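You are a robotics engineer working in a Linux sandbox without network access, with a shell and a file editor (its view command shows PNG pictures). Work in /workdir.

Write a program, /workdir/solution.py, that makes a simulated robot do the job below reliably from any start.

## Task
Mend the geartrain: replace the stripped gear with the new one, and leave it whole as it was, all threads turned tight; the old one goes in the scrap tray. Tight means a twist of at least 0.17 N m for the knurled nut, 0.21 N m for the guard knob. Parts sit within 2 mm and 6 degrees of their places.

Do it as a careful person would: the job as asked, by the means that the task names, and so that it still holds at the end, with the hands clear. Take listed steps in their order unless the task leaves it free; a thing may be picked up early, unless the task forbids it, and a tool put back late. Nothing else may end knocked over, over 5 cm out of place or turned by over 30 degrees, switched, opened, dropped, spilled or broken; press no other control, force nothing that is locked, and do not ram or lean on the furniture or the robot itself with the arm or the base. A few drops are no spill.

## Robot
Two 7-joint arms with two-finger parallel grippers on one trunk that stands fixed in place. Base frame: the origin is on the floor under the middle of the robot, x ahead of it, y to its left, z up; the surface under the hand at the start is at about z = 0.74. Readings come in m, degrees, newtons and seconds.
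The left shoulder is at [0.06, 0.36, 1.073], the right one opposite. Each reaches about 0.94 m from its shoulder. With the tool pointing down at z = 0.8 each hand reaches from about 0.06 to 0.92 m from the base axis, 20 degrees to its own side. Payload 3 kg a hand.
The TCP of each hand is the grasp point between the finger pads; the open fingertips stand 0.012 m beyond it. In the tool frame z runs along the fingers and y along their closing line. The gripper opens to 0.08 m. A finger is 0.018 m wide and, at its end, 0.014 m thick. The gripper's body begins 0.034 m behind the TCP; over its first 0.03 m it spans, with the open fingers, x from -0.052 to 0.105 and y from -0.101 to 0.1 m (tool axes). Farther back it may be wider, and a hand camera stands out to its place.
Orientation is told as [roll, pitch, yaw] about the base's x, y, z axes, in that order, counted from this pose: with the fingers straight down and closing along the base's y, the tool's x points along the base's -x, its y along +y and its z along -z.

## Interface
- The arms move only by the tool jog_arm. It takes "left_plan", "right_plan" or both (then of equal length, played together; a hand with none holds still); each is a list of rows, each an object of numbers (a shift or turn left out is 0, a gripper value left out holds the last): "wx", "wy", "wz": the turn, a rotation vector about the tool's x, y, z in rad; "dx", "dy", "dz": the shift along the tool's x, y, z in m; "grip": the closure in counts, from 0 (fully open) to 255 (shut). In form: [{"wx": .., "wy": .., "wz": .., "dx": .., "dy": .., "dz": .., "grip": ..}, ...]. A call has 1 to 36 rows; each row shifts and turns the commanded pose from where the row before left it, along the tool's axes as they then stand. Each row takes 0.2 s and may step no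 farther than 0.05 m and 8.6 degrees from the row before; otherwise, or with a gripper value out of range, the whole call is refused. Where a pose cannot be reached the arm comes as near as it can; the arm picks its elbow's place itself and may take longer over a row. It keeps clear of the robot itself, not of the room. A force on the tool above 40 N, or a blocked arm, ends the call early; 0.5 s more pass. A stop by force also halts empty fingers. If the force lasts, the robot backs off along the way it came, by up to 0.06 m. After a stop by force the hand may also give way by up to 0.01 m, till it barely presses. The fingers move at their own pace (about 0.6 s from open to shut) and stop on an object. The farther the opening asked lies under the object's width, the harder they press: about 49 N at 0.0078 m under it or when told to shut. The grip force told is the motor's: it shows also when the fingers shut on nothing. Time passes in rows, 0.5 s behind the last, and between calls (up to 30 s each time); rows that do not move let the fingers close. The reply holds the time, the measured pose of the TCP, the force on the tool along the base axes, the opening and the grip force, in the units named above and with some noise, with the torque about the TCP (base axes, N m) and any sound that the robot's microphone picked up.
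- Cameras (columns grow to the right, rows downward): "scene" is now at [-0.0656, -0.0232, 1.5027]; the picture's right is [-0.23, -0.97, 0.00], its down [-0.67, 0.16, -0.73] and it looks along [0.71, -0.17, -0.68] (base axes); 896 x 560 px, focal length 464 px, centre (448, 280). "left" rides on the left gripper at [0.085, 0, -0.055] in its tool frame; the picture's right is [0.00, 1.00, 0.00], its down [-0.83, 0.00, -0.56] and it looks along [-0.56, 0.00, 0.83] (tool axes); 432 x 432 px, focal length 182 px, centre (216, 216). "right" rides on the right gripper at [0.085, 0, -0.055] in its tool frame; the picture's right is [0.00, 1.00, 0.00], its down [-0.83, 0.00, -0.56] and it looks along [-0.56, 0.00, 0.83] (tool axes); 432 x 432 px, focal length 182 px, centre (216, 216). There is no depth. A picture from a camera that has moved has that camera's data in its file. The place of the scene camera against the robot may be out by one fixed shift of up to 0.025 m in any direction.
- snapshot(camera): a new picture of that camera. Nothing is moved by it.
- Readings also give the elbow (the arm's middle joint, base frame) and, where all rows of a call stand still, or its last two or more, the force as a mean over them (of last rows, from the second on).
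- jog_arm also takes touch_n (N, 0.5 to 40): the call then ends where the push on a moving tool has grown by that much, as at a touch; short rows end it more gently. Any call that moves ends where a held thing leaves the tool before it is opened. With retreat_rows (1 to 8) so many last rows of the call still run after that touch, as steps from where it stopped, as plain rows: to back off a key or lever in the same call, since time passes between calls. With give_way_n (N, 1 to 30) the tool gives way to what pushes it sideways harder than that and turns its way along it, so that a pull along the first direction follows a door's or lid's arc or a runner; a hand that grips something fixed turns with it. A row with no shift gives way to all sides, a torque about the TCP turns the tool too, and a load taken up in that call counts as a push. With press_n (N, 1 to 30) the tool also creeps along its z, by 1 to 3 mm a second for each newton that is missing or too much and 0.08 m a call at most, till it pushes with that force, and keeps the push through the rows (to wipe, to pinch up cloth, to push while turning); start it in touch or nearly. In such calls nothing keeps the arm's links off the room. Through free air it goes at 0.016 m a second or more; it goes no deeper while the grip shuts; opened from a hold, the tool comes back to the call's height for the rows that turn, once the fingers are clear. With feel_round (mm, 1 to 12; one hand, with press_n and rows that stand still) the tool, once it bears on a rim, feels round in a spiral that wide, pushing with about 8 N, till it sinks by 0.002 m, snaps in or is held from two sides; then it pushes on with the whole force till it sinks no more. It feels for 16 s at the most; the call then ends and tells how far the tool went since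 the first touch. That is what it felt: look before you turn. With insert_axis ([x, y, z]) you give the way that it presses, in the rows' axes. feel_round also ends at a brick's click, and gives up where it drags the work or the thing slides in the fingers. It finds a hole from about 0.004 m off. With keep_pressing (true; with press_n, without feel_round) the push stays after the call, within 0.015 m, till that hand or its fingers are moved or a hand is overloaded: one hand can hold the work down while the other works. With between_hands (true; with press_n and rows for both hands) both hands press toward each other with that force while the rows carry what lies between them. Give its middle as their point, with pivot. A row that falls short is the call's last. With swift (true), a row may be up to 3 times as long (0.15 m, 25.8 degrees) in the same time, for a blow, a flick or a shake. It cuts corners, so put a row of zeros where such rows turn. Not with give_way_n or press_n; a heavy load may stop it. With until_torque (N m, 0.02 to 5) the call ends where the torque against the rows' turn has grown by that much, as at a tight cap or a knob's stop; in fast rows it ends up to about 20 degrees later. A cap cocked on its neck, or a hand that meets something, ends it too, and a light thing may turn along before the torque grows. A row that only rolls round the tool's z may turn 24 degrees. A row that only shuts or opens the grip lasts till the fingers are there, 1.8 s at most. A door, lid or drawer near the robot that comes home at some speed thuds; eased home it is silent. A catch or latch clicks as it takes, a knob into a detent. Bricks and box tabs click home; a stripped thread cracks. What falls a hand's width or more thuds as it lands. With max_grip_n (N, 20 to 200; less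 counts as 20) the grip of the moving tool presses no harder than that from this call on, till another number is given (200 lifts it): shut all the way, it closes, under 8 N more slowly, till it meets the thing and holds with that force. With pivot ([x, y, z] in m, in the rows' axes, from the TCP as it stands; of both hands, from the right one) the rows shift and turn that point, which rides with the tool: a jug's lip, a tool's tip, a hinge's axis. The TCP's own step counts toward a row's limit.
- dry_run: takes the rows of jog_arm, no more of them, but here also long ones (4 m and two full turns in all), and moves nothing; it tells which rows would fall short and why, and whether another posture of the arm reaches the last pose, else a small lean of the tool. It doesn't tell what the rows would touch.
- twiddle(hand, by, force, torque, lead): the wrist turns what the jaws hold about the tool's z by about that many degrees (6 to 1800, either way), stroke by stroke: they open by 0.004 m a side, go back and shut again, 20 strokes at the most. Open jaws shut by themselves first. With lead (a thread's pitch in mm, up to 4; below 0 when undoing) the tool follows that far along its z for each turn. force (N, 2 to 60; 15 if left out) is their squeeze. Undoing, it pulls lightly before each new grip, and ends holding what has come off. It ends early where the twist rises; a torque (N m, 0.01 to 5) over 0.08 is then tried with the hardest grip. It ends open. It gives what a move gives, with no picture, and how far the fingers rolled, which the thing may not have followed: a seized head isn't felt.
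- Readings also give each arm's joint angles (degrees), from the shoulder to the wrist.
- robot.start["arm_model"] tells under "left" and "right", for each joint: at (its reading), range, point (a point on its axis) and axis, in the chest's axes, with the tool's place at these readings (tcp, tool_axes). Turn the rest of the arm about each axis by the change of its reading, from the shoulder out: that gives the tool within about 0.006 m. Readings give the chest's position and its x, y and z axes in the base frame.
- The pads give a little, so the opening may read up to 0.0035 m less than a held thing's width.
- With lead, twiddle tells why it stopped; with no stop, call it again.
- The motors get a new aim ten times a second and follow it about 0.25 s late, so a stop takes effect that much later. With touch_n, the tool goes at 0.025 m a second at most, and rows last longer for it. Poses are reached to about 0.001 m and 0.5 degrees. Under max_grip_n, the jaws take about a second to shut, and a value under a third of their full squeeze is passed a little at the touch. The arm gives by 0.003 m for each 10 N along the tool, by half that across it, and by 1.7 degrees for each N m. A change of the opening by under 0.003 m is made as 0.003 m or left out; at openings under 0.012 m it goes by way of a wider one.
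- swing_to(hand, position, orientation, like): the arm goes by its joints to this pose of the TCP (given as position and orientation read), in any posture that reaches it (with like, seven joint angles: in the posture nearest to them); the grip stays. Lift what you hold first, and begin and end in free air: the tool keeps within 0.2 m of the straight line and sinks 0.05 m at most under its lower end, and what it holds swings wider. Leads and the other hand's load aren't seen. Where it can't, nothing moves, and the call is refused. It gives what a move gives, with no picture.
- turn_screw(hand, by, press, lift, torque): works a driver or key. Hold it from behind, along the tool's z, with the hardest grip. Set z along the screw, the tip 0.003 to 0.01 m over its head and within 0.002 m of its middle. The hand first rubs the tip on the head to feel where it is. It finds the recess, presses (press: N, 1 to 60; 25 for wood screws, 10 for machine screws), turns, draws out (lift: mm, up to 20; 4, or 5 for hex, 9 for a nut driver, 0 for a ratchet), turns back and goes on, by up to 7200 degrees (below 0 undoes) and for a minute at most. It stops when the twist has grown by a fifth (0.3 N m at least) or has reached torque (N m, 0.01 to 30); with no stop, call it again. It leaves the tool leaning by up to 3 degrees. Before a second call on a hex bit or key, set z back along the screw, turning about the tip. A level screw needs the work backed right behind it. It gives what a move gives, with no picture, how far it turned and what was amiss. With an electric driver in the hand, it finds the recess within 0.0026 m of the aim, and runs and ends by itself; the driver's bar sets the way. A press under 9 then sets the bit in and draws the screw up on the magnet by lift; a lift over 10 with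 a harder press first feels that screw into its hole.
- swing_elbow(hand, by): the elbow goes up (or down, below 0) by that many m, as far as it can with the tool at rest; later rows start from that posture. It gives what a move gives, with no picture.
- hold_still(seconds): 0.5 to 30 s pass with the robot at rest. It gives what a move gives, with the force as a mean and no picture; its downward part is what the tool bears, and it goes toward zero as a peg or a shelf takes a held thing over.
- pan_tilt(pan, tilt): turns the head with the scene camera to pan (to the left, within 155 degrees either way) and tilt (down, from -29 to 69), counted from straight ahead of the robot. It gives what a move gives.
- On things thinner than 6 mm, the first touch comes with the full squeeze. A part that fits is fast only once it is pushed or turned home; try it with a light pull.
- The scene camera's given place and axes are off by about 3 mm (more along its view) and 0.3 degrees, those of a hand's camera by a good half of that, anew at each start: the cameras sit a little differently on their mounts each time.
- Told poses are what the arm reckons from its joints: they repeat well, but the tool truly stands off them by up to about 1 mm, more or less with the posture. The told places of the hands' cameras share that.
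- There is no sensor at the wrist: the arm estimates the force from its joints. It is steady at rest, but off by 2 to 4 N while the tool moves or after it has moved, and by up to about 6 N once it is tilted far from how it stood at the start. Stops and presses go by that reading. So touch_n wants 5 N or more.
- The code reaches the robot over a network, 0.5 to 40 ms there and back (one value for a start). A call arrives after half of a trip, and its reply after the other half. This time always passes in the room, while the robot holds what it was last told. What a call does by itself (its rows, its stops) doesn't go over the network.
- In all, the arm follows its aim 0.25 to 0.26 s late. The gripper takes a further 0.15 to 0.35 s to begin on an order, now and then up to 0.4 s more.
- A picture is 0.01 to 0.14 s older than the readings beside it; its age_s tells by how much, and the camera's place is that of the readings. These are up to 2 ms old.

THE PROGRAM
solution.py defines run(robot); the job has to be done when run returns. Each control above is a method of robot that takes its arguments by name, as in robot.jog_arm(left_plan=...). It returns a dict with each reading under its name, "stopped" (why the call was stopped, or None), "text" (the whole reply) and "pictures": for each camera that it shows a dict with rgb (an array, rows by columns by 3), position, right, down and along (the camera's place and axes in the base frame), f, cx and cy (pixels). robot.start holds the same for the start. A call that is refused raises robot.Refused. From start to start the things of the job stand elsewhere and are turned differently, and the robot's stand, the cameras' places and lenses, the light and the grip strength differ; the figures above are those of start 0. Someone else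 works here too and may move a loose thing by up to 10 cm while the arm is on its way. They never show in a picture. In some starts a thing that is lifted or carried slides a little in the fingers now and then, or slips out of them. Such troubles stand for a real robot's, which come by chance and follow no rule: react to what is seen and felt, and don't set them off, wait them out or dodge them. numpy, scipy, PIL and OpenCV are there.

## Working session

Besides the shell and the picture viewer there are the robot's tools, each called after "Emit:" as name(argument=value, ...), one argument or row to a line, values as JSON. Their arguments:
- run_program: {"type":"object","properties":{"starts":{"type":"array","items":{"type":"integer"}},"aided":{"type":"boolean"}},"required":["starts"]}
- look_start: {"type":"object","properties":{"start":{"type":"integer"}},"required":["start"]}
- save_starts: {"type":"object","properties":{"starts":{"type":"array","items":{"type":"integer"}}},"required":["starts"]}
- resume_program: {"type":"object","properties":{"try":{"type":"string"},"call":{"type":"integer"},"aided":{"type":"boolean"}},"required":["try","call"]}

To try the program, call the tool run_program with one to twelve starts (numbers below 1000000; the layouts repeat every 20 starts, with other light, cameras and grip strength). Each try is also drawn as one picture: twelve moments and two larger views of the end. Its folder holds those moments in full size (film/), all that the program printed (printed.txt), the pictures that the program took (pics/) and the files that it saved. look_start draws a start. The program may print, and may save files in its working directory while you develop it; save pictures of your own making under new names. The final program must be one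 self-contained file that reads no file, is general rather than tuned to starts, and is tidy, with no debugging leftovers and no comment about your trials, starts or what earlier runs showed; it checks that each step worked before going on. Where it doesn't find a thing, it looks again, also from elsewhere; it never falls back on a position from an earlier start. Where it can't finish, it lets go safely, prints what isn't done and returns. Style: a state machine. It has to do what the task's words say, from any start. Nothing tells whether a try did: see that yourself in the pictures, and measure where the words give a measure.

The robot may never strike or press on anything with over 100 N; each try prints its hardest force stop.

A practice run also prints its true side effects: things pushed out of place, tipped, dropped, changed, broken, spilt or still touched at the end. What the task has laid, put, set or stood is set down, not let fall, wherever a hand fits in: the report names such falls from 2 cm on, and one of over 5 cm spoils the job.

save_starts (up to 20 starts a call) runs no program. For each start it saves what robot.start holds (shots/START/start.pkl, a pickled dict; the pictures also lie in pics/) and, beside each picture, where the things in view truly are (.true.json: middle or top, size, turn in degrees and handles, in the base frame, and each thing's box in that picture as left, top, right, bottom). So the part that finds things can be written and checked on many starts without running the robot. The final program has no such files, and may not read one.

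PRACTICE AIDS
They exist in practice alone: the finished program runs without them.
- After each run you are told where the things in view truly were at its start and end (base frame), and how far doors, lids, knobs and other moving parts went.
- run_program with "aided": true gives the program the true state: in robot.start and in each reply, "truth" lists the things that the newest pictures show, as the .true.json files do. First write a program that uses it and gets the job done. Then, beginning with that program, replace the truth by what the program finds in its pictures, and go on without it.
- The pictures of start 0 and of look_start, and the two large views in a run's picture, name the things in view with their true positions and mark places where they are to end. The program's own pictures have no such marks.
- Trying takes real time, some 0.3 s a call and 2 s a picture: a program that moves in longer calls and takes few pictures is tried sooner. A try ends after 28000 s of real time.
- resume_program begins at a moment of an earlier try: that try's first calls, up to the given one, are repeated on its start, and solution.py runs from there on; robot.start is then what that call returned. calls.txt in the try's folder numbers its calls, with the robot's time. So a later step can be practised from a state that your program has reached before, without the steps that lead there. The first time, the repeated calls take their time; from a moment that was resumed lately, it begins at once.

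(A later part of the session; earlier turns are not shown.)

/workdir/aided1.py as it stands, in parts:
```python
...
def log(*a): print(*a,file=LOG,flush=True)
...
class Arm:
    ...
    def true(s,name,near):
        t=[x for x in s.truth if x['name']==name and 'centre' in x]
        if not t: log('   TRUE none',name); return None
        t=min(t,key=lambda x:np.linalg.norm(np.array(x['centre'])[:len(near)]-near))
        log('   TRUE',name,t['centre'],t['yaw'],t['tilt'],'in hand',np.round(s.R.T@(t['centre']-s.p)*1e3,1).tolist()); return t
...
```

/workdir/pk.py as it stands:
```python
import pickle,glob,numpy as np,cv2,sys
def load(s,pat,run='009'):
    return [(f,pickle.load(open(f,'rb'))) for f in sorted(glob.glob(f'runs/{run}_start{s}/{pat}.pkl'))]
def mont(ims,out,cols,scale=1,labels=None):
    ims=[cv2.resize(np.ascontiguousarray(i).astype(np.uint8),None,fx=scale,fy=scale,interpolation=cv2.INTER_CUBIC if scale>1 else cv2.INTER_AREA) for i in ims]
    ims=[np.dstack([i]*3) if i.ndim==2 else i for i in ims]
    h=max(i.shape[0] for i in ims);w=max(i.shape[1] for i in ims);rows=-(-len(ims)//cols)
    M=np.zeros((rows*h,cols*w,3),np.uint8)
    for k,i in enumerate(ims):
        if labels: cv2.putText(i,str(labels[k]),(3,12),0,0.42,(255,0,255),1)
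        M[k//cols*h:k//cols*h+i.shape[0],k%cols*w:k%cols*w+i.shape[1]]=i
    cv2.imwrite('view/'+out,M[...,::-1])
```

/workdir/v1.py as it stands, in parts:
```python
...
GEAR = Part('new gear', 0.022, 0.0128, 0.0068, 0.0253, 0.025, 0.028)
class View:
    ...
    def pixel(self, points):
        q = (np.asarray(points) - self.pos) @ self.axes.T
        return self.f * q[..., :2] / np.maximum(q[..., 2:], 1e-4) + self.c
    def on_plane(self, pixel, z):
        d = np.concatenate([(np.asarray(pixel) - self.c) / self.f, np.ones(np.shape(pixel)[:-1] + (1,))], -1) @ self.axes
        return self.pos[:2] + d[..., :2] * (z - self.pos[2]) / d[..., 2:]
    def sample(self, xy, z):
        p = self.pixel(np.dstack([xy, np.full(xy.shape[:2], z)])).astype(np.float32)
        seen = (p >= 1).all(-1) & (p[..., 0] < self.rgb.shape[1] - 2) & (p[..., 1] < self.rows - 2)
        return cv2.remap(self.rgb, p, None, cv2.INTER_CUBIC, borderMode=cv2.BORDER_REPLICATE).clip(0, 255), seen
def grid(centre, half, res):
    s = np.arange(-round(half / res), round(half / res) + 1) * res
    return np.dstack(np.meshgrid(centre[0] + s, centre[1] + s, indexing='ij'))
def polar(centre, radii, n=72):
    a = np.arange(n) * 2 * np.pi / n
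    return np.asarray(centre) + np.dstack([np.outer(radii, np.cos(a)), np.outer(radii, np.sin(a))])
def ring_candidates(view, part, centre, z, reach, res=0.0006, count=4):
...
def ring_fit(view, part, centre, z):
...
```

```bash
cd /workdir && cat > t3.py <<'E'
from pk import *; from v1 import *
np.set_printoptions(precision=2,suppress=True,linewidth=200)
View0=lambda p,m:View({**p,'rgb':np.zeros((1,1,3))},m)
obs=pickle.load(open('obs.pkl','rb'))[int(sys.argv[1])]
keys={}
for o in obs: keys.setdefault(tuple(o[2]),len(keys))
def res(x):
    r=[(View0(p,x[:6]).on_plane(px,c[2])-c[:2]-x[8:10]-x[10+2*keys[tuple(c)]:12+2*keys[tuple(c)]])/0.0003 for _,p,c,px,*_r in obs]
    return np.r_[np.ravel(r),x[:3]/0.003,x[3:6]/0.005,x[6:8]/0.05,x[8:10]/0.001,x[10:]/0.0004]
x=optimize.least_squares(res,np.zeros(10+2*len(keys)),x_scale=0.001,loss='soft_l1').x
r=res(x)[:2*len(obs)].reshape(-1,2)*0.3
for o,e in zip(obs,r):
    if abs(e).max()>0.4: print(o[4],o[5],o[2]*1e3,o[3].round(),e,o[6]*1e3,o[1]['age_s'])
E
python3 t3.py 1; python3 -c "
from pk import *
L=load(1,'*cal')
mont([d['pic']['rgb'][:300] for f,d in L],'a.png',3,1.4)
"
```

```text
cal guard knob [615.  66. 839.] [321. 202.] [0.33 1.54] [-0.16 -0.52] 0.123
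cal guard knob [ 615. -126.  839.] [ 73. 190.] [-0.67 -0.04] [-0.07 -1.11] 0.118
cal guard knob [ 615. -126.  839.] [255.  62.] [-0.08 -1.68] [-0.07  0.04] 0.117
cal guard knob [ 615. -126.  839.] [347. 232.] [0.26 0.57] [-0.2  -1.08] 0.104
pre_nut knurled nut [615.  24. 803.] [272. 200.] [0.77 0.22] [-0.17  0.12] 0.101
look_collar knurled nut [520. -70. 753.] [292.  63.] [-0.13  0.7 ] [ 0.17 -0.19] 0.103
look_collar knurled nut [615. -76. 803.] [144. 199.] [0.46 0.74] [-0.07 -0.08] 0.103
look_collar guard knob [520.  80. 759.] [374. 233.] [0.12 0.75] [-0.14 -0.79] 0.103
look_gear thrust collar [522.  -1. 748.] [340. 165.] [-0.07  1.27] [ 0.23 -0.07] 0.124
look_gear knurled nut [520. -70. 753.] [301.  61.] [-0.3   0.66] [ 0.2  -0.18] 0.124
look_gear guard knob [520.  80. 759.] [384. 242.] [-0.34  1.24] [-0.12 -0.68] 0.124
mesh knurled nut [520. -70. 753.] [135.  34.] [ 0.18 -0.52] [ 0.18 -0.33] 0.121
mesh guard knob [520.  80. 759.] [389.  30.] [ 0.27 -0.5 ] [ 0.05 -1.14] 0.121
look_gear guard knob [ 520. -160.  759.] [388. 161.] [-0.26  0.74] [-0.04 -0.78] 0.121
done_gear knurled nut [520. -70. 753.] [283.  51.] [-0.1  -0.45] [ 0.17 -0.24] 0.105
done_gear guard knob [520.  80. 759.] [394. 229.] [ 0.26 -1.15] [-0.22 -0.85] 0.105
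look_collar thrust collar [522.  -1. 748.] [216. 209.] [-0.41  0.36] [-0.23 -0.03] 0.105
done_collar knurled nut [520. -70. 753.] [292.  62.] [ 0.21 -0.95] [ 0.25 -0.26] 0.133
done_collar guard knob [520.  80. 759.] [372. 232.] [ 0.78 -2.37] [-0.24 -0.84] 0.133
look_nut guard knob [ 520. -160.  759.] [110. 214.] [-0.07 -0.43] [-0.12 -0.96] 0.116
look_knob guard knob [520.  80. 759.] [217. 213.] [-0.71  0.02] [-0.26 -0.55] 0.123
```

View /workdir/view/a.png

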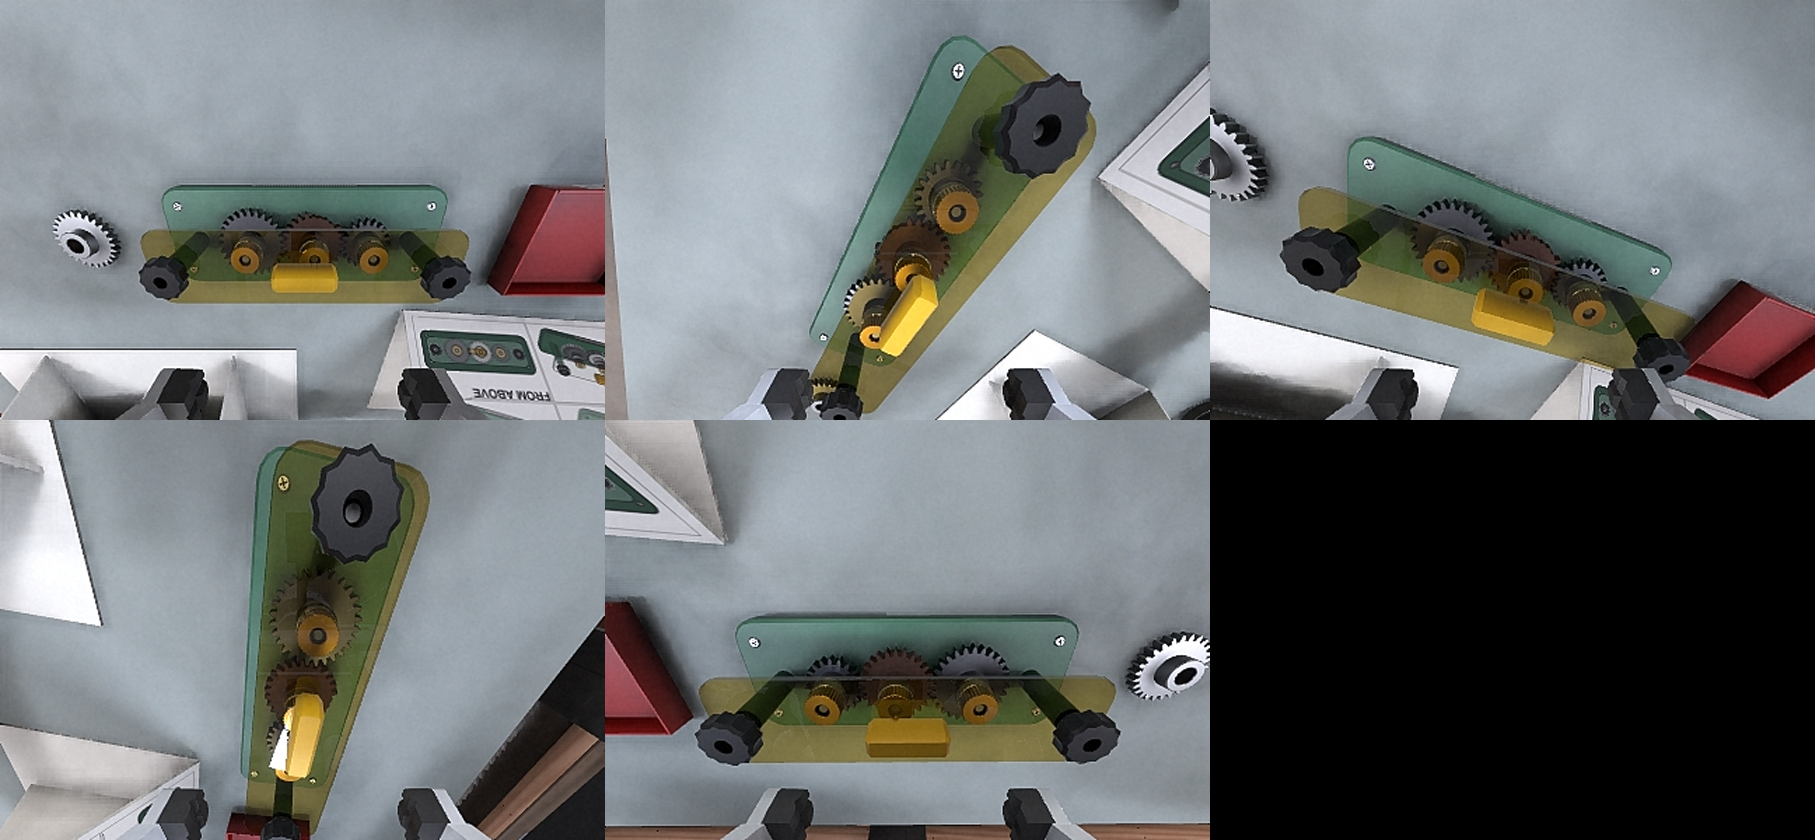

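```bash
cd /workdir && for s in 1 6; do grep "TRUE gear guard" runs/009_start$s/log.txt | cut -c1-60 | uniq | sed -n 4,9p; echo; done; grep "TRUE new gear" runs/009_start3/log.txt | cut -c1-60 | uniq | head -5; python3 - <<'E'
import pickle,json,glob,numpy as np
for s in range(20):
    T={}
    for f in glob.glob(f'shots/{s}/pics/*.true.json'):
        j=json.load(open(f)); j=j if isinstance(j,list) else j.get('things',j)
        for t in j:
            if 'centre' in t: T[t['name']]=t
    G=np.array(T['gear guard']['centre'][:2]); uv=lambda n:(np.round([T[n]['centre'][1]-G[1],G[0]-T[n]['centre'][0]],3).tolist(),T[n]['yaw']) if n in T else None
    print(s,G,'new',uv('new gear'),'tray',uv('scrap tray'),[ (n,uv(n)) for n in T if 'leaflet' in n])
print(set(T))
E
```

```text
   TRUE gear guard [0.45, -0.03, 0.766] -90.0 0 in hand [0.6
   TRUE gear guard [0.45, -0.03, 0.754] -90.0 0 in hand [0.3
   TRUE gear guard [0.454, -0.088, 0.754] -90.0 0 in hand [5
   TRUE gear guard [0.454, -0.088, 0.754] -90.0 0 in hand [0
   TRUE gear guard [0.454, -0.088, 0.754] -90.0 0 in hand [-
   TRUE gear guard [0.454, -0.088, 0.853] -90.0 0 in hand [-

   TRUE gear guard [0.5, -0.18, 0.766] -90.0 0 in hand [0.2,
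   TRUE gear guard [0.499, -0.181, 0.754] -90.0 0 in hand [0
   TRUE gear guard [0.507, -0.21, 0.754] -90.0 0 in hand [30
   TRUE gear guard [0.52, -0.253, 0.754] -91.0 0 in hand [43
   TRUE gear guard [0.52, -0.253, 0.754] -91.0 0 in hand [0.
   TRUE gear guard [0.52, -0.253, 0.754] -91.0 0 in hand [-0

   TRUE new gear [0.581, -0.298, 0.751] 25.0 0 in hand [4.0,
   TRUE new gear [0.581, -0.298, 0.751] 25.0 0 in hand [0.8,
   TRUE new gear [0.583, -0.326, 0.751] 26.0 0 in hand [-2.2
   TRUE new gear [0.588, -0.386, 0.751] 25.0 0 in hand [-4.7
   TRUE new gear [0.588, -0.386, 0.751] 25.0 0 in hand [-0.1
0 [ 0.665 -0.23 ] new ([-0.284, 0.031], -119.0) tray ([0.26, -0.005], -90.0) [('gear leaflet', ([0.225, -0.209], -95.0))]
1 [ 0.615 -0.03 ] new ([-0.212, -0.004], -174.0) tray ([0.26, -0.005], -90.0) [('gear leaflet', ([0.318, -0.2], -94.0))]
2 [ 0.715 -0.18 ] new ([0.021, 0.145], 38.0) tray ([0.26, -0.005], -90.0) []
3 [ 0.665 -0.08 ] new ([-0.218, 0.084], 25.0) tray ([0.182, -0.043], -179.0) [('gear leaflet', ([0.237, -0.269], -94.0))]
4 [ 0.715 -0.18 ] new ([-0.221, -0.052], 152.0) tray ([0.26, -0.005], -90.0) [('gear leaflet', ([0.253, -0.262], -73.0))]
5 [ 0.715 -0.18 ] new ([-0.179, -0.02], -161.0) tray None []
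6 [ 0.665 -0.18 ] new ([-0.049, 0.096], 17.0) tray ([0.26, -0.005], -90.0) []
7 [ 0.715 -0.13 ] new ([-0.197, 0.071], -82.0) tray ([0.26, -0.005], -90.0) [('gear leaflet', ([0.254, -0.195], -97.0))]
8 [ 0.715 -0.13 ] new ([-0.181, 0.046], -36.0) tray ([0.26, -0.005], -90.0) []
9 [ 0.715 -0.13 ] new ([-0.147, -0.079], 60.0) tray ([0.26, -0.005], -90.0) [('gear leaflet', ([0.281, -0.227], -90.0))]
10 [ 0.665 -0.08 ] new ([-0.339, -0.017], 48.0) tray ([0.184, 0.033], -1.0) []
11 [ 0.665 -0.08 ] new ([-0.196, -0.081], -142.0) tray ([0.185, -0.031], -172.0) [('gear leaflet', ([0.241, -0.283], -77.0))]
12 [ 0.665 -0.13 ] new ([-0.296, 0.093], -3.0) tray ([0.26, -0.005], -90.0) [('pump leaflet', ([-0.22, -0.251], 90.0))]
13 [ 0.715 -0.03 ] new ([-0.187, -0.037], 116.0) tray ([0.193, 0.005], 24.0) [('gear leaflet', ([0.235, -0.226], -85.0))]
14 [ 0.665 -0.23 ] new ([-0.131, 0.081], -77.0) tray ([0.26, -0.005], -90.0) [('gear leaflet', ([0.246, -0.228], -90.0))]
15 [ 0.715 -0.13 ] new ([-0.161, 0.077], 141.0) tray ([0.193, -0.016], -160.0) []
16 [ 0.715 -0.13 ] new ([-0.23, -0.004], -103.0) tray ([0.26, -0.005], -90.0) [('gear leaflet', ([0.242, -0.236], -95.0))]
17 [ 0.715 -0.13 ] new ([-0.217, -0.042], -52.0) tray ([0.26, -0.005], -90.0) [('gear leaflet', ([0.321, -0.199], -88.0))]
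18 [ 0.715 -0.23 ] new ([-0.214, 0.024], 41.0) tray ([0.26, -0.005], -90.0) []
19 [ 0.715 -0.13 ] new ([-0.206, 0.055], 41.0) tray ([0.26, -0.005], -90.0) [('gear leaflet', ([0.223, -0.255], -87.0))]
{'gear guard', 'stripped gear', 'small gear', 'large gear', 'new gear', 'scrap tray', 'knurled nut', 'gear leaflet', 'guard knob', 'thrust collar'}
```

```bash
cd /workdir && python3 -c "
from pk import *; from v1 import *
M=pickle.load(open('mounts.pkl','rb'))
ims=[]
for s in (1,2,3,5,6,7,9,10,13,15):
    d=load(s,'*overview')[0][1]; v=View(d['pic'],M[s],265)
    G=[t for t in d['truth'] if t['name']=='gear guard'][0]['centre']
    xy=grid(G,0.4,0.002)[60:300]
    rgb,seen=v.sample(xy,0.74); ims.append((rgb*seen[...,None])[::-1,::-1])
mont(ims,'a.png',4,1.1)
"
```

```text
(no output)
```

View /workdir/view/a.png

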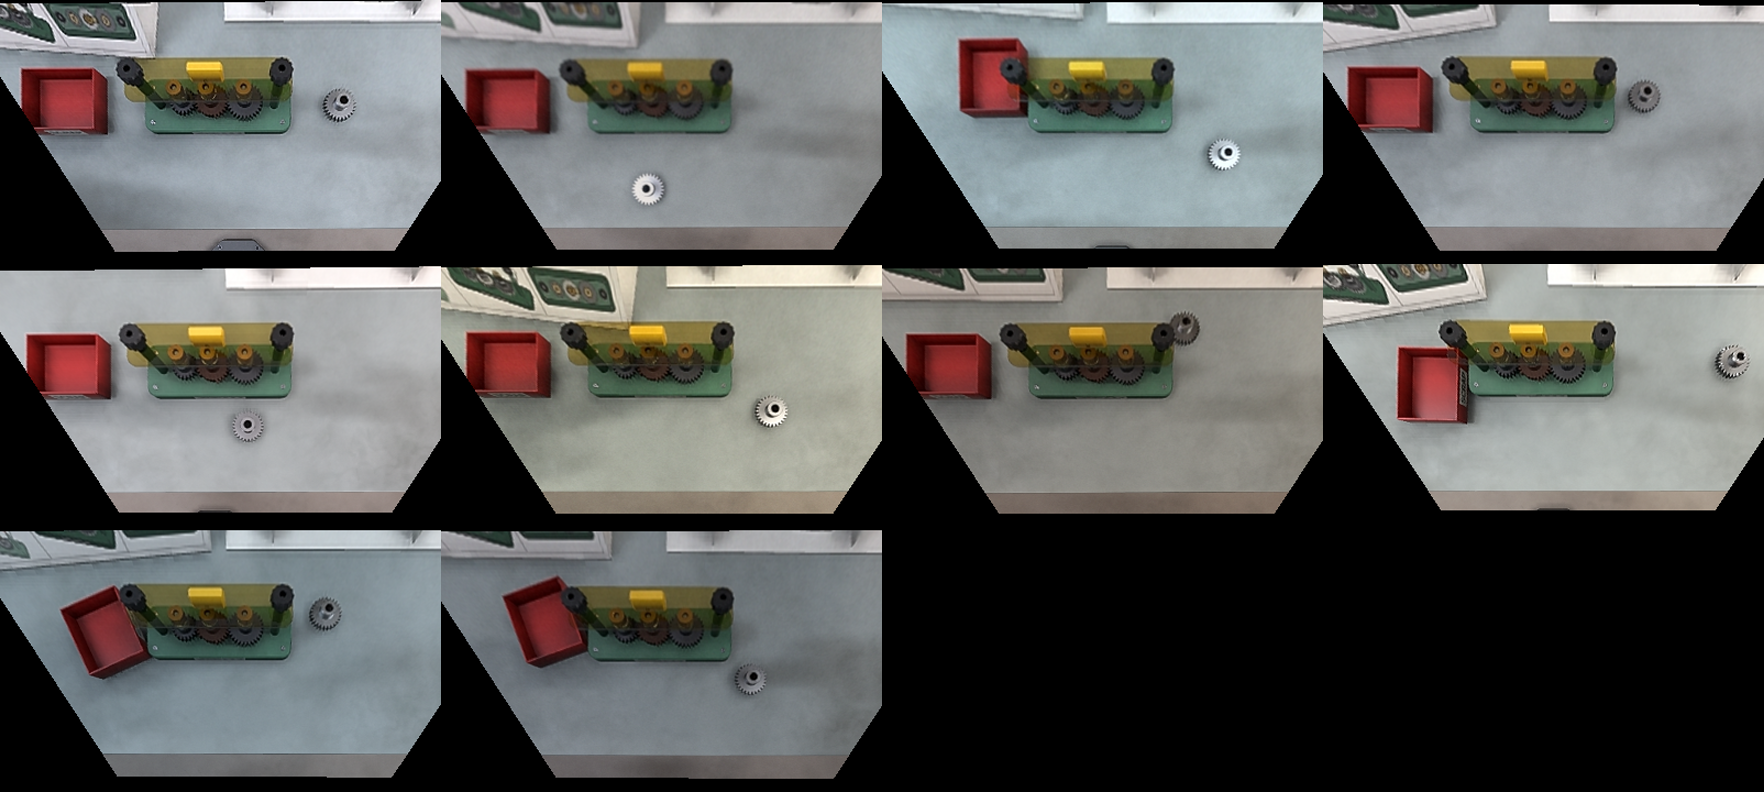

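```bash
cd /workdir && cat > t4.py <<'E'
from pk import *
import re
for s in (1,2,3,5,6,9,10,15):
    out=[]
    for pat,name in (('*done_nut','knurled nut'),('*done_knob','guard knob')):
        for f,d in load(s,pat):
            t=min([x for x in d['truth'] if x['name']==name],key=lambda x:np.linalg.norm(np.array(x['centre'][:2])-d['p'][:2])); out.append(t['yaw'])
    L=open(f'runs/009_start{s}/log.txt').read().split('\n')
    tz=lambda l:float(re.search(r'Tz (\S+)',l)[1])
    free=[tz(l) for l in L if re.match(r'stroke[0-6] ',l)]; more=np.array([tz(l) for l in L if l.startswith('more')]).reshape(-1,3).mean(1)
    g=[float(re.search(r' g (\S+)',l)[1]) for l in L if l.startswith('more')]
    print(s,out,'free %.2f sd %.2f'%(np.mean(free),np.std(free)),'more',(more-np.mean(free)).round(2),'g',g[0],re.findall(r'the hardest[^\']*',"\n".join(L))[-1][:40])
E
python3 t4.py; ls runs/009_start3/*.txt; grep -i -n "knob\|nut" runs/009_start3/report.txt 2>/dev/null | head; sed -n 255,300p runs/009_start3/log.txt | grep -v TRUE | cut -c1-125 | tail -22
```

```text
1 [-123.0, -89.0, -89.0] free 0.04 sd 0.07 more [0.07 0.44 0.2 ] g 47.2 the hardest at 40 N
2 [-106.0, -92.0, -91.0] free 0.08 sd 0.08 more [0.1  0.22 0.45] g 46.1 the hardest at 40 N
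3 [-67.0, -96.0, -91.0] free 0.08 sd 0.04 more [0.23 0.32 0.31] g 37.2 the hardest at 40 N
5 [-64.0, -92.0, -95.0] free 0.01 sd 0.09 more [ 0.16  0.35 -0.04] g 39.4 the hardest at 40 N
6 [-133.0, -86.0, -87.0] free 0.11 sd 0.07 more [0.18 0.27 0.3 ] g 50.1 the hardest at 40 N
9 [-104.0, -90.0, -89.0] free 0.00 sd 0.08 more [0.12 0.21 0.13] g 37.5 the hardest at 40 N
10 [-71.0, -87.0, -87.0] free -0.05 sd 0.10 more [0.17 0.45 0.34] g 48.3 the hardest at 43 N
15 [-68.0, -93.0, -91.0] free -0.07 sd 0.05 more [0.27 0.11 0.16] g 41.8 the hardest at 40 N
runs/009_start3/calls.txt
runs/009_start3/log.txt
runs/009_start3/printed.txt
open t 448.0 p [0.6649, -0.072, 0.8059] e [-0.0, 0.4, -0.3] o [0.1, 0.0, -54.8] F [0.7, -0.9, 0.9] Tz 0.15 w 0.033 g 0.0  
back t 450.6 p [0.6648, -0.0724, 0.8049] e [-0.2, 0.0, -1.3] o [0.1, 0.1, 165.3] F [1.6, -2.5, 1.2] Tz 0.09 w 0.033 g 0.1  
move t 451.4 p [0.6647, -0.0722, 0.8062] e [-0.3, -0.2, 0.0] o [0.1, 0.1, 165.1] F [1.5, -1.1, 0.2] Tz 0.06 w 0.033 g 0.0  
stroke6 t 454.5 p [0.665, -0.072, 0.8054] e [0.0, 0.0, 0.0] o [0.3, 0.2, -55.1] F [1.0, 0.1, 0.5] Tz 0.07 w 0.0221 g 36.3  
open t 455.7 p [0.665, -0.0721, 0.8053] e [0.0, -0.1, -0.1] o [0.3, 0.2, -55.0] F [1.0, -0.5, 0.5] Tz 0.08 w 0.033 g 0.0  
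back t 458.2 p [0.6649, -0.0721, 0.8052] e [-0.1, -0.1, -0.2] o [-0.1, -0.3, 165.5] F [1.5, -0.1, -0.1] Tz 0.16 w 0.033 g 0.0
stroke7 t 461.4 p [0.6649, -0.0721, 0.8043] e [-0.0, -0.1, -0.2] o [0.1, 0.1, -55.1] F [0.7, -0.4, 2.2] Tz 0.19 w 0.0218 g 36
open t 462.4 p [0.6649, -0.0722, 0.8043] e [-0.0, -0.2, -0.2] o [0.1, 0.1, -55.0] F [2.3, -0.2, 2.3] Tz 0.18 w 0.033 g 0.0  
back t 464.9 p [0.665, -0.0714, 0.8042] e [0.1, 0.6, -0.3] o [-0.1, -0.1, 165.6] F [0.5, 0.5, 0.1] Tz 0.09 w 0.033 g 0.0  
stroke8 t 468.1 p [0.6652, -0.0722, 0.8037] e [0.2, -0.5, -0.0] o [0.0, 0.4, -54.5] F [1.3, -0.5, 1.1] Tz 0.37 w 0.0221 g 36.
open t 469.1 p [0.6652, -0.0723, 0.8037] e [0.2, -0.6, -0.0] o [0.0, 0.4, -55.1] F [0.3, -0.9, 0.0] Tz 0.15 w 0.033 g 0.0  
back t 471.6 p [0.665, -0.0719, 0.8027] e [0.0, -0.2, -1.0] o [-0.2, -0.2, 165.6] F [1.4, -0.5, 1.1] Tz 0.06 w 0.033 g 0.0  
move t 472.3 p [0.6649, -0.0716, 0.8034] e [-0.1, 0.4, -0.6] o [-0.1, 0.0, 165.2] F [0.5, -0.5, -0.8] Tz 0.05 w 0.033 g 0.0  
stroke9 t 475.5 p [0.6653, -0.0721, 0.8036] e [0.3, -0.1, -0.4] o [0.0, 0.0, -54.7] F [0.3, 0.5, 0.6] Tz 0.22 w 0.0218 g 36.8
open t 476.7 p [0.6653, -0.0725, 0.8037] e [0.3, -0.5, -0.3] o [0.0, 0.0, -54.9] F [1.4, 1.3, 0.5] Tz 0.07 w 0.033 g 0.1  
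back t 479.4 p [0.6646, -0.0718, 0.8043] e [-0.4, 0.2, 0.3] o [-0.3, 0.0, 165.3] F [0.3, -0.6, 2.2] Tz 0.25 w 0.033 g 0.0  
stroke10 t 482.4 p [0.6649, -0.0717, 0.8037] e [0.1, 0.2, -0.5] o [0.0, 0.1, -54.6] F [2.5, 1.2, 0.6] Tz 0.25 w 0.0218 g 36.3
more t 483.3 p [0.6649, -0.0717, 0.8037] e [0.1, 0.2, -0.5] o [0.0, 0.1, -57.3] F [2.8, 2.6, 0.7] Tz 0.38 w 0.0218 g 37.2  
more t 484.2 p [0.6648, -0.0716, 0.8037] e [-0.0, 0.3, -0.5] o [0.0, 0.1, -60.2] F [0.5, -1.9, 0.5] Tz 0.28 w 0.0218 g 36.7  
more t 485.2 p [0.6649, -0.0717, 0.8037] e [0.1, 0.2, -0.5] o [0.0, 0.1, -63.5] F [-0.5, -0.3, 2.7] Tz 0.25 w 0.0221 g 37.2  
grip t 486.3 p [0.6648, -0.0717, 0.8036] e [-0.0, 0.2, -0.6] o [0.0, 0.1, -64.0] F [1.8, 1.9, 0.4] Tz 0.1 w 0.0351 g 0.1  
move t 487.1 p [0.6653, -0.0721, 0.8331] e [0.5, -0.4, -0.5] o [0.0, 0.1, -64.0] F [1.9, 0.6, -0.3] Tz 0.24 w 0.0351 g 0.1  
```

```bash
cd /workdir && cat >> v1.py <<'E'
def teeth(view, centre, z, count):
    """Angle of a tooth (degrees) and how plainly a gear with so many teeth shows."""
    n = 10 * count
    pitch = count * 0.001
    rgb, seen = view.sample(polar(centre, pitch + np.array([-0.0045, -0.0035, -0.0008, 0, 0.0008]), n), z)
    rgb = np.log(rgb + 15)
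    face = ndimage.uniform_filter1d(rgb[:2].mean(0), 10, axis=0, mode='wrap')
    gap = np.linalg.norm(rgb[2:].mean(0) - face, axis=-1)
    gap -= ndimage.uniform_filter1d(gap, 10, mode='wrap')
    gap *= seen.all(0) / np.sqrt(ndimage.uniform_filter1d(gap ** 2, 20, mode='wrap').clip(0) + 0.02 ** 2)
    wave = -np.mean(gap * np.exp(2j * np.pi * count * np.arange(n) / n)) * np.sqrt(2)
    return np.degrees(np.angle(wave)) / count, abs(wave)
E
cat > t5.py <<'E'
from pk import *; from v1 import *
np.set_printoptions(precision=2,suppress=True,linewidth=200)
View0=lambda p,m:View({**p,'rgb':np.zeros((1,1,3))},m)
M={}
for s,obs in pickle.load(open('obs.pkl','rb')).items():
    keys={}
    for o in obs: keys.setdefault(tuple(o[2]),len(keys))
    def res(x):
        r=[(View0(p,x[:6]).on_plane(px,c[2])-c[:2]-x[6:8]-x[8+2*keys[tuple(c)]:10+2*keys[tuple(c)]])/0.0003 for _,p,c,px,*_r in obs]
        return np.r_[np.ravel(r),x[:3]/0.003,x[3:6]/0.005,x[6:8]/0.001,x[8:]/0.0004]
    M[s]=optimize.least_squares(res,np.zeros(8+2*len(keys)),x_scale=0.001,loss='soft_l1').x[:8]
pickle.dump(M,open('mounts.pkl','wb'))
for s in M:
    out=[]
    for f,d in load(s,'*overview')+load(s,'*look_gear')[1:3]+load(s,'*mesh'):
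        v=View(d['pic'],M[s][:6],265)
        for t in d['truth']:
            if 'mesh' in f and t['name'] in('large gear','small gear'):
                N=28 if t['name'][0]=='l' else 20; c=t['centre'][:2]+M[s][6:]; z=0.77
            elif 'mesh' not in f and t['name']=='new gear':
                N=26; z=0.75; cs=ring_candidates(v,GEAR,np.array(t['centre'][:2]),0.762,0.01); c=ring_fit(v,GEAR,cs[0][1],0.762)[0]
            else: continue
            a,q=teeth(v,c,z,N); P=360/N
            out.append('%s%d %.1f q%.2f'%(f.split('_')[-1][0],N,(a-t['yaw']+P/2)%P-P/2,q)+(' s%.2f'%cs[0][0] if N==26 else ''))
    print(s,' | '.join(out))
E
python3 t5.py
```

```text
1 o26 -6.7 q0.61 s0.46 | g26 -6.9 q0.75 s0.64 | g26 -6.9 q0.70 s0.50 | m20 -0.2 q0.71 | m28 0.3 q0.58
2 o26 -6.5 q0.98 s0.58 | g26 -6.7 q0.88 s0.60 | g26 -6.5 q0.91 s0.56 | m20 -1.2 q0.66 | m28 0.1 q0.74
3 o26 -6.5 q0.89 s0.62 | g26 -6.4 q0.85 s0.58 | g26 6.8 q0.83 s0.61 | m20 -1.0 q0.61 | m28 0.2 q0.72
5 o26 -6.2 q0.79 s0.60 | g26 -6.7 q0.76 s0.66 | g26 -6.7 q0.37 s0.53 | m20 -0.5 q0.69 | m28 0.0 q0.79
6 o26 6.8 q0.77 s0.58 | g26 6.7 q0.82 s0.74 | g26 6.6 q0.59 s0.62 | m20 -0.4 q0.66 | m28 0.3 q0.49
7 o26 6.6 q0.87 s0.61 | g26 6.9 q0.72 s0.56 | g26 -6.5 q0.49 s0.50 | m20 -0.5 q0.62 | m28 0.1 q0.72
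9 o26 6.9 q0.60 s0.38 | g26 6.6 q0.83 s0.62 | g26 6.7 q0.65 s0.54 | m20 -0.1 q0.67 | m28 0.3 q0.57
10 o26 -6.2 q0.53 s0.36 | g26 -6.5 q0.72 s0.66 | g26 -6.4 q0.72 s0.60 | m20 0.4 q0.68 | m28 0.4 q0.54
13 o26 6.7 q0.81 s0.39 | g26 6.4 q0.76 s0.68 | g26 6.2 q0.43 s0.46 | m20 -0.8 q0.59 | m28 0.0 q0.67
15 o26 -6.9 q0.64 s0.58 | g26 -6.8 q0.87 s0.62 | g26 -6.8 q0.85 s0.54 | m20 -0.8 q0.63 | m28 0.1 q0.73
```

```bash
cd /workdir && python3 -c "
from pk import *; from v1 import *
from scipy.spatial.transform import Rotation as Rot
ims=[]
R0=np.diag([-1.,1,-1])
def draw(pic,p,R):
    v=View(pic); c=v.pixel(p+[0,0,0.05]).astype(int); im=cv2.resize(pic['rgb'],None,fx=4,fy=4,interpolation=cv2.INTER_CUBIC)
    B=np.array([[-0.052,-0.101],[0.105,-0.101],[0.105,0.101],[-0.052,0.101]])
    q=(v.pixel(p+np.c_[B,[-0.034]*4]@R.T)+0.5)*4
    cv2.polylines(im,[q.astype(np.int32)],True,(255,0,0),1)
    im=cv2.copyMakeBorder(im,300,300,300,300,0); return im[c[1]*4+60:c[1]*4+520,c[0]*4:c[0]*4+600]
for s in (0,3):
    st=pickle.load(open(f'shots/{s}/start.pkl','rb'))
    ims.append(draw(st['pictures']['scene'],np.array(st['right_position']),R0))
d=load(7,'*lost')[1][1]; ims.append(draw(d['pic'],d['p'],d['R']))
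mont(ims,'a.png',3)
"; ls runs/009_start3/film | head -20
```

```text
00_0s.png
01_33s.png
02_59s.png
03_96s.png
04_121s.png
05_175s.png
06_222s.png
07_307s.png
08_380s.png
09_524s.png
10_616s.png
11_721s.png
```

View /workdir/view/a.png

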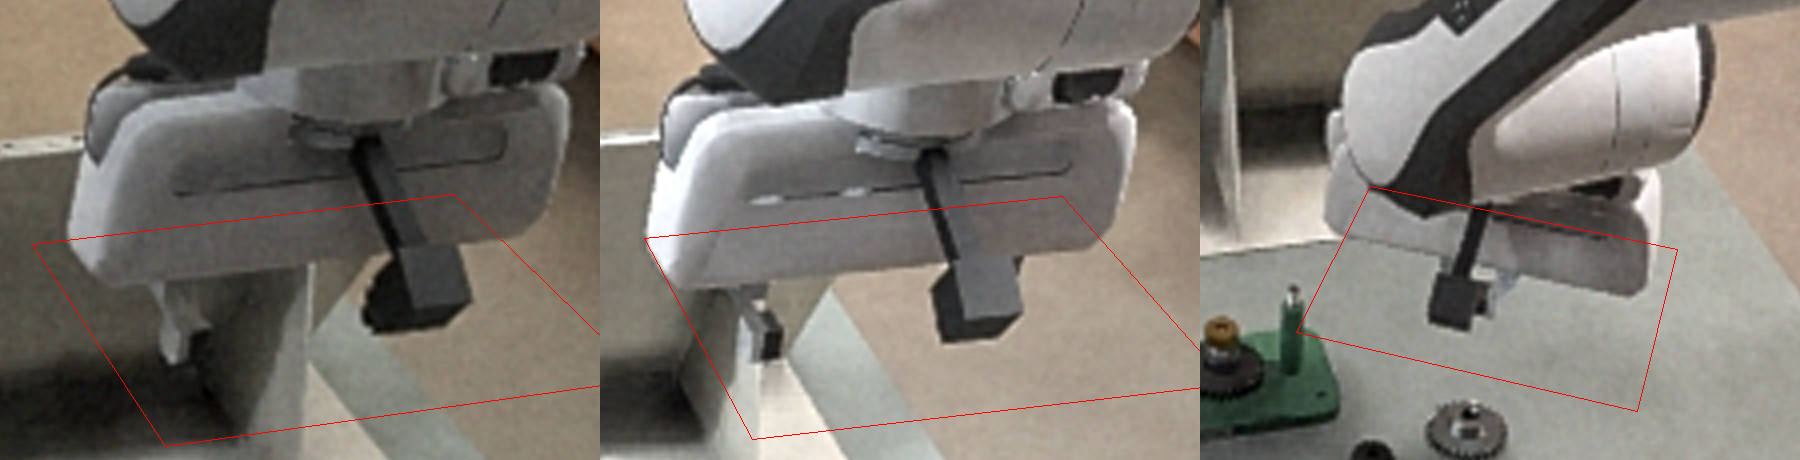

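```bash
cd /workdir && python3 -c "
from pk import *; from v1 import *
M=pickle.load(open('mounts.pkl','rb'))
ims=[]
def add(s,pat,k,z,name,half,sl):
    d=load(s,pat)[k][1]; v=View(d['pic'],M[s][:6],365)
    G=np.array([t for t in d['truth'] if t['name']==name][0]['centre'][:2])+M[s][6:]
    if name=='large gear': G=G+[0,0.046]
    xy=grid(G,half,0.0004); rgb,seen=v.sample(xy,z); im=(rgb*seen[...,None]).astype(np.uint8); n=len(im)//2
    for k in range(-n//25,n//25+1):
        if abs(k*25)<n: im[n-3:n+4,n+25*k]=(255,0,0); im[n+25*k,n-3:n+4]=(255,0,0)
    ims.append(im[n-sl:n+sl])
add(1,'*cal',0,0.758,'gear guard',0.14,150)
add(1,'*mesh',0,0.758,'large gear',0.14,150)
add(1,'*look_guard',-2,0.745,'gear guard',0.14,150)
add(2,'*look_guard',-1,0.745,'gear guard',0.14,150)
add(3,'*laid_guard',-1,0.745,'gear guard',0.14,150)
add(3,'*over_guard',-1,0.844,'gear guard',0.14,150)
mont(ims,'a.png',2,1.2)
"
```

```text
(no output)
```

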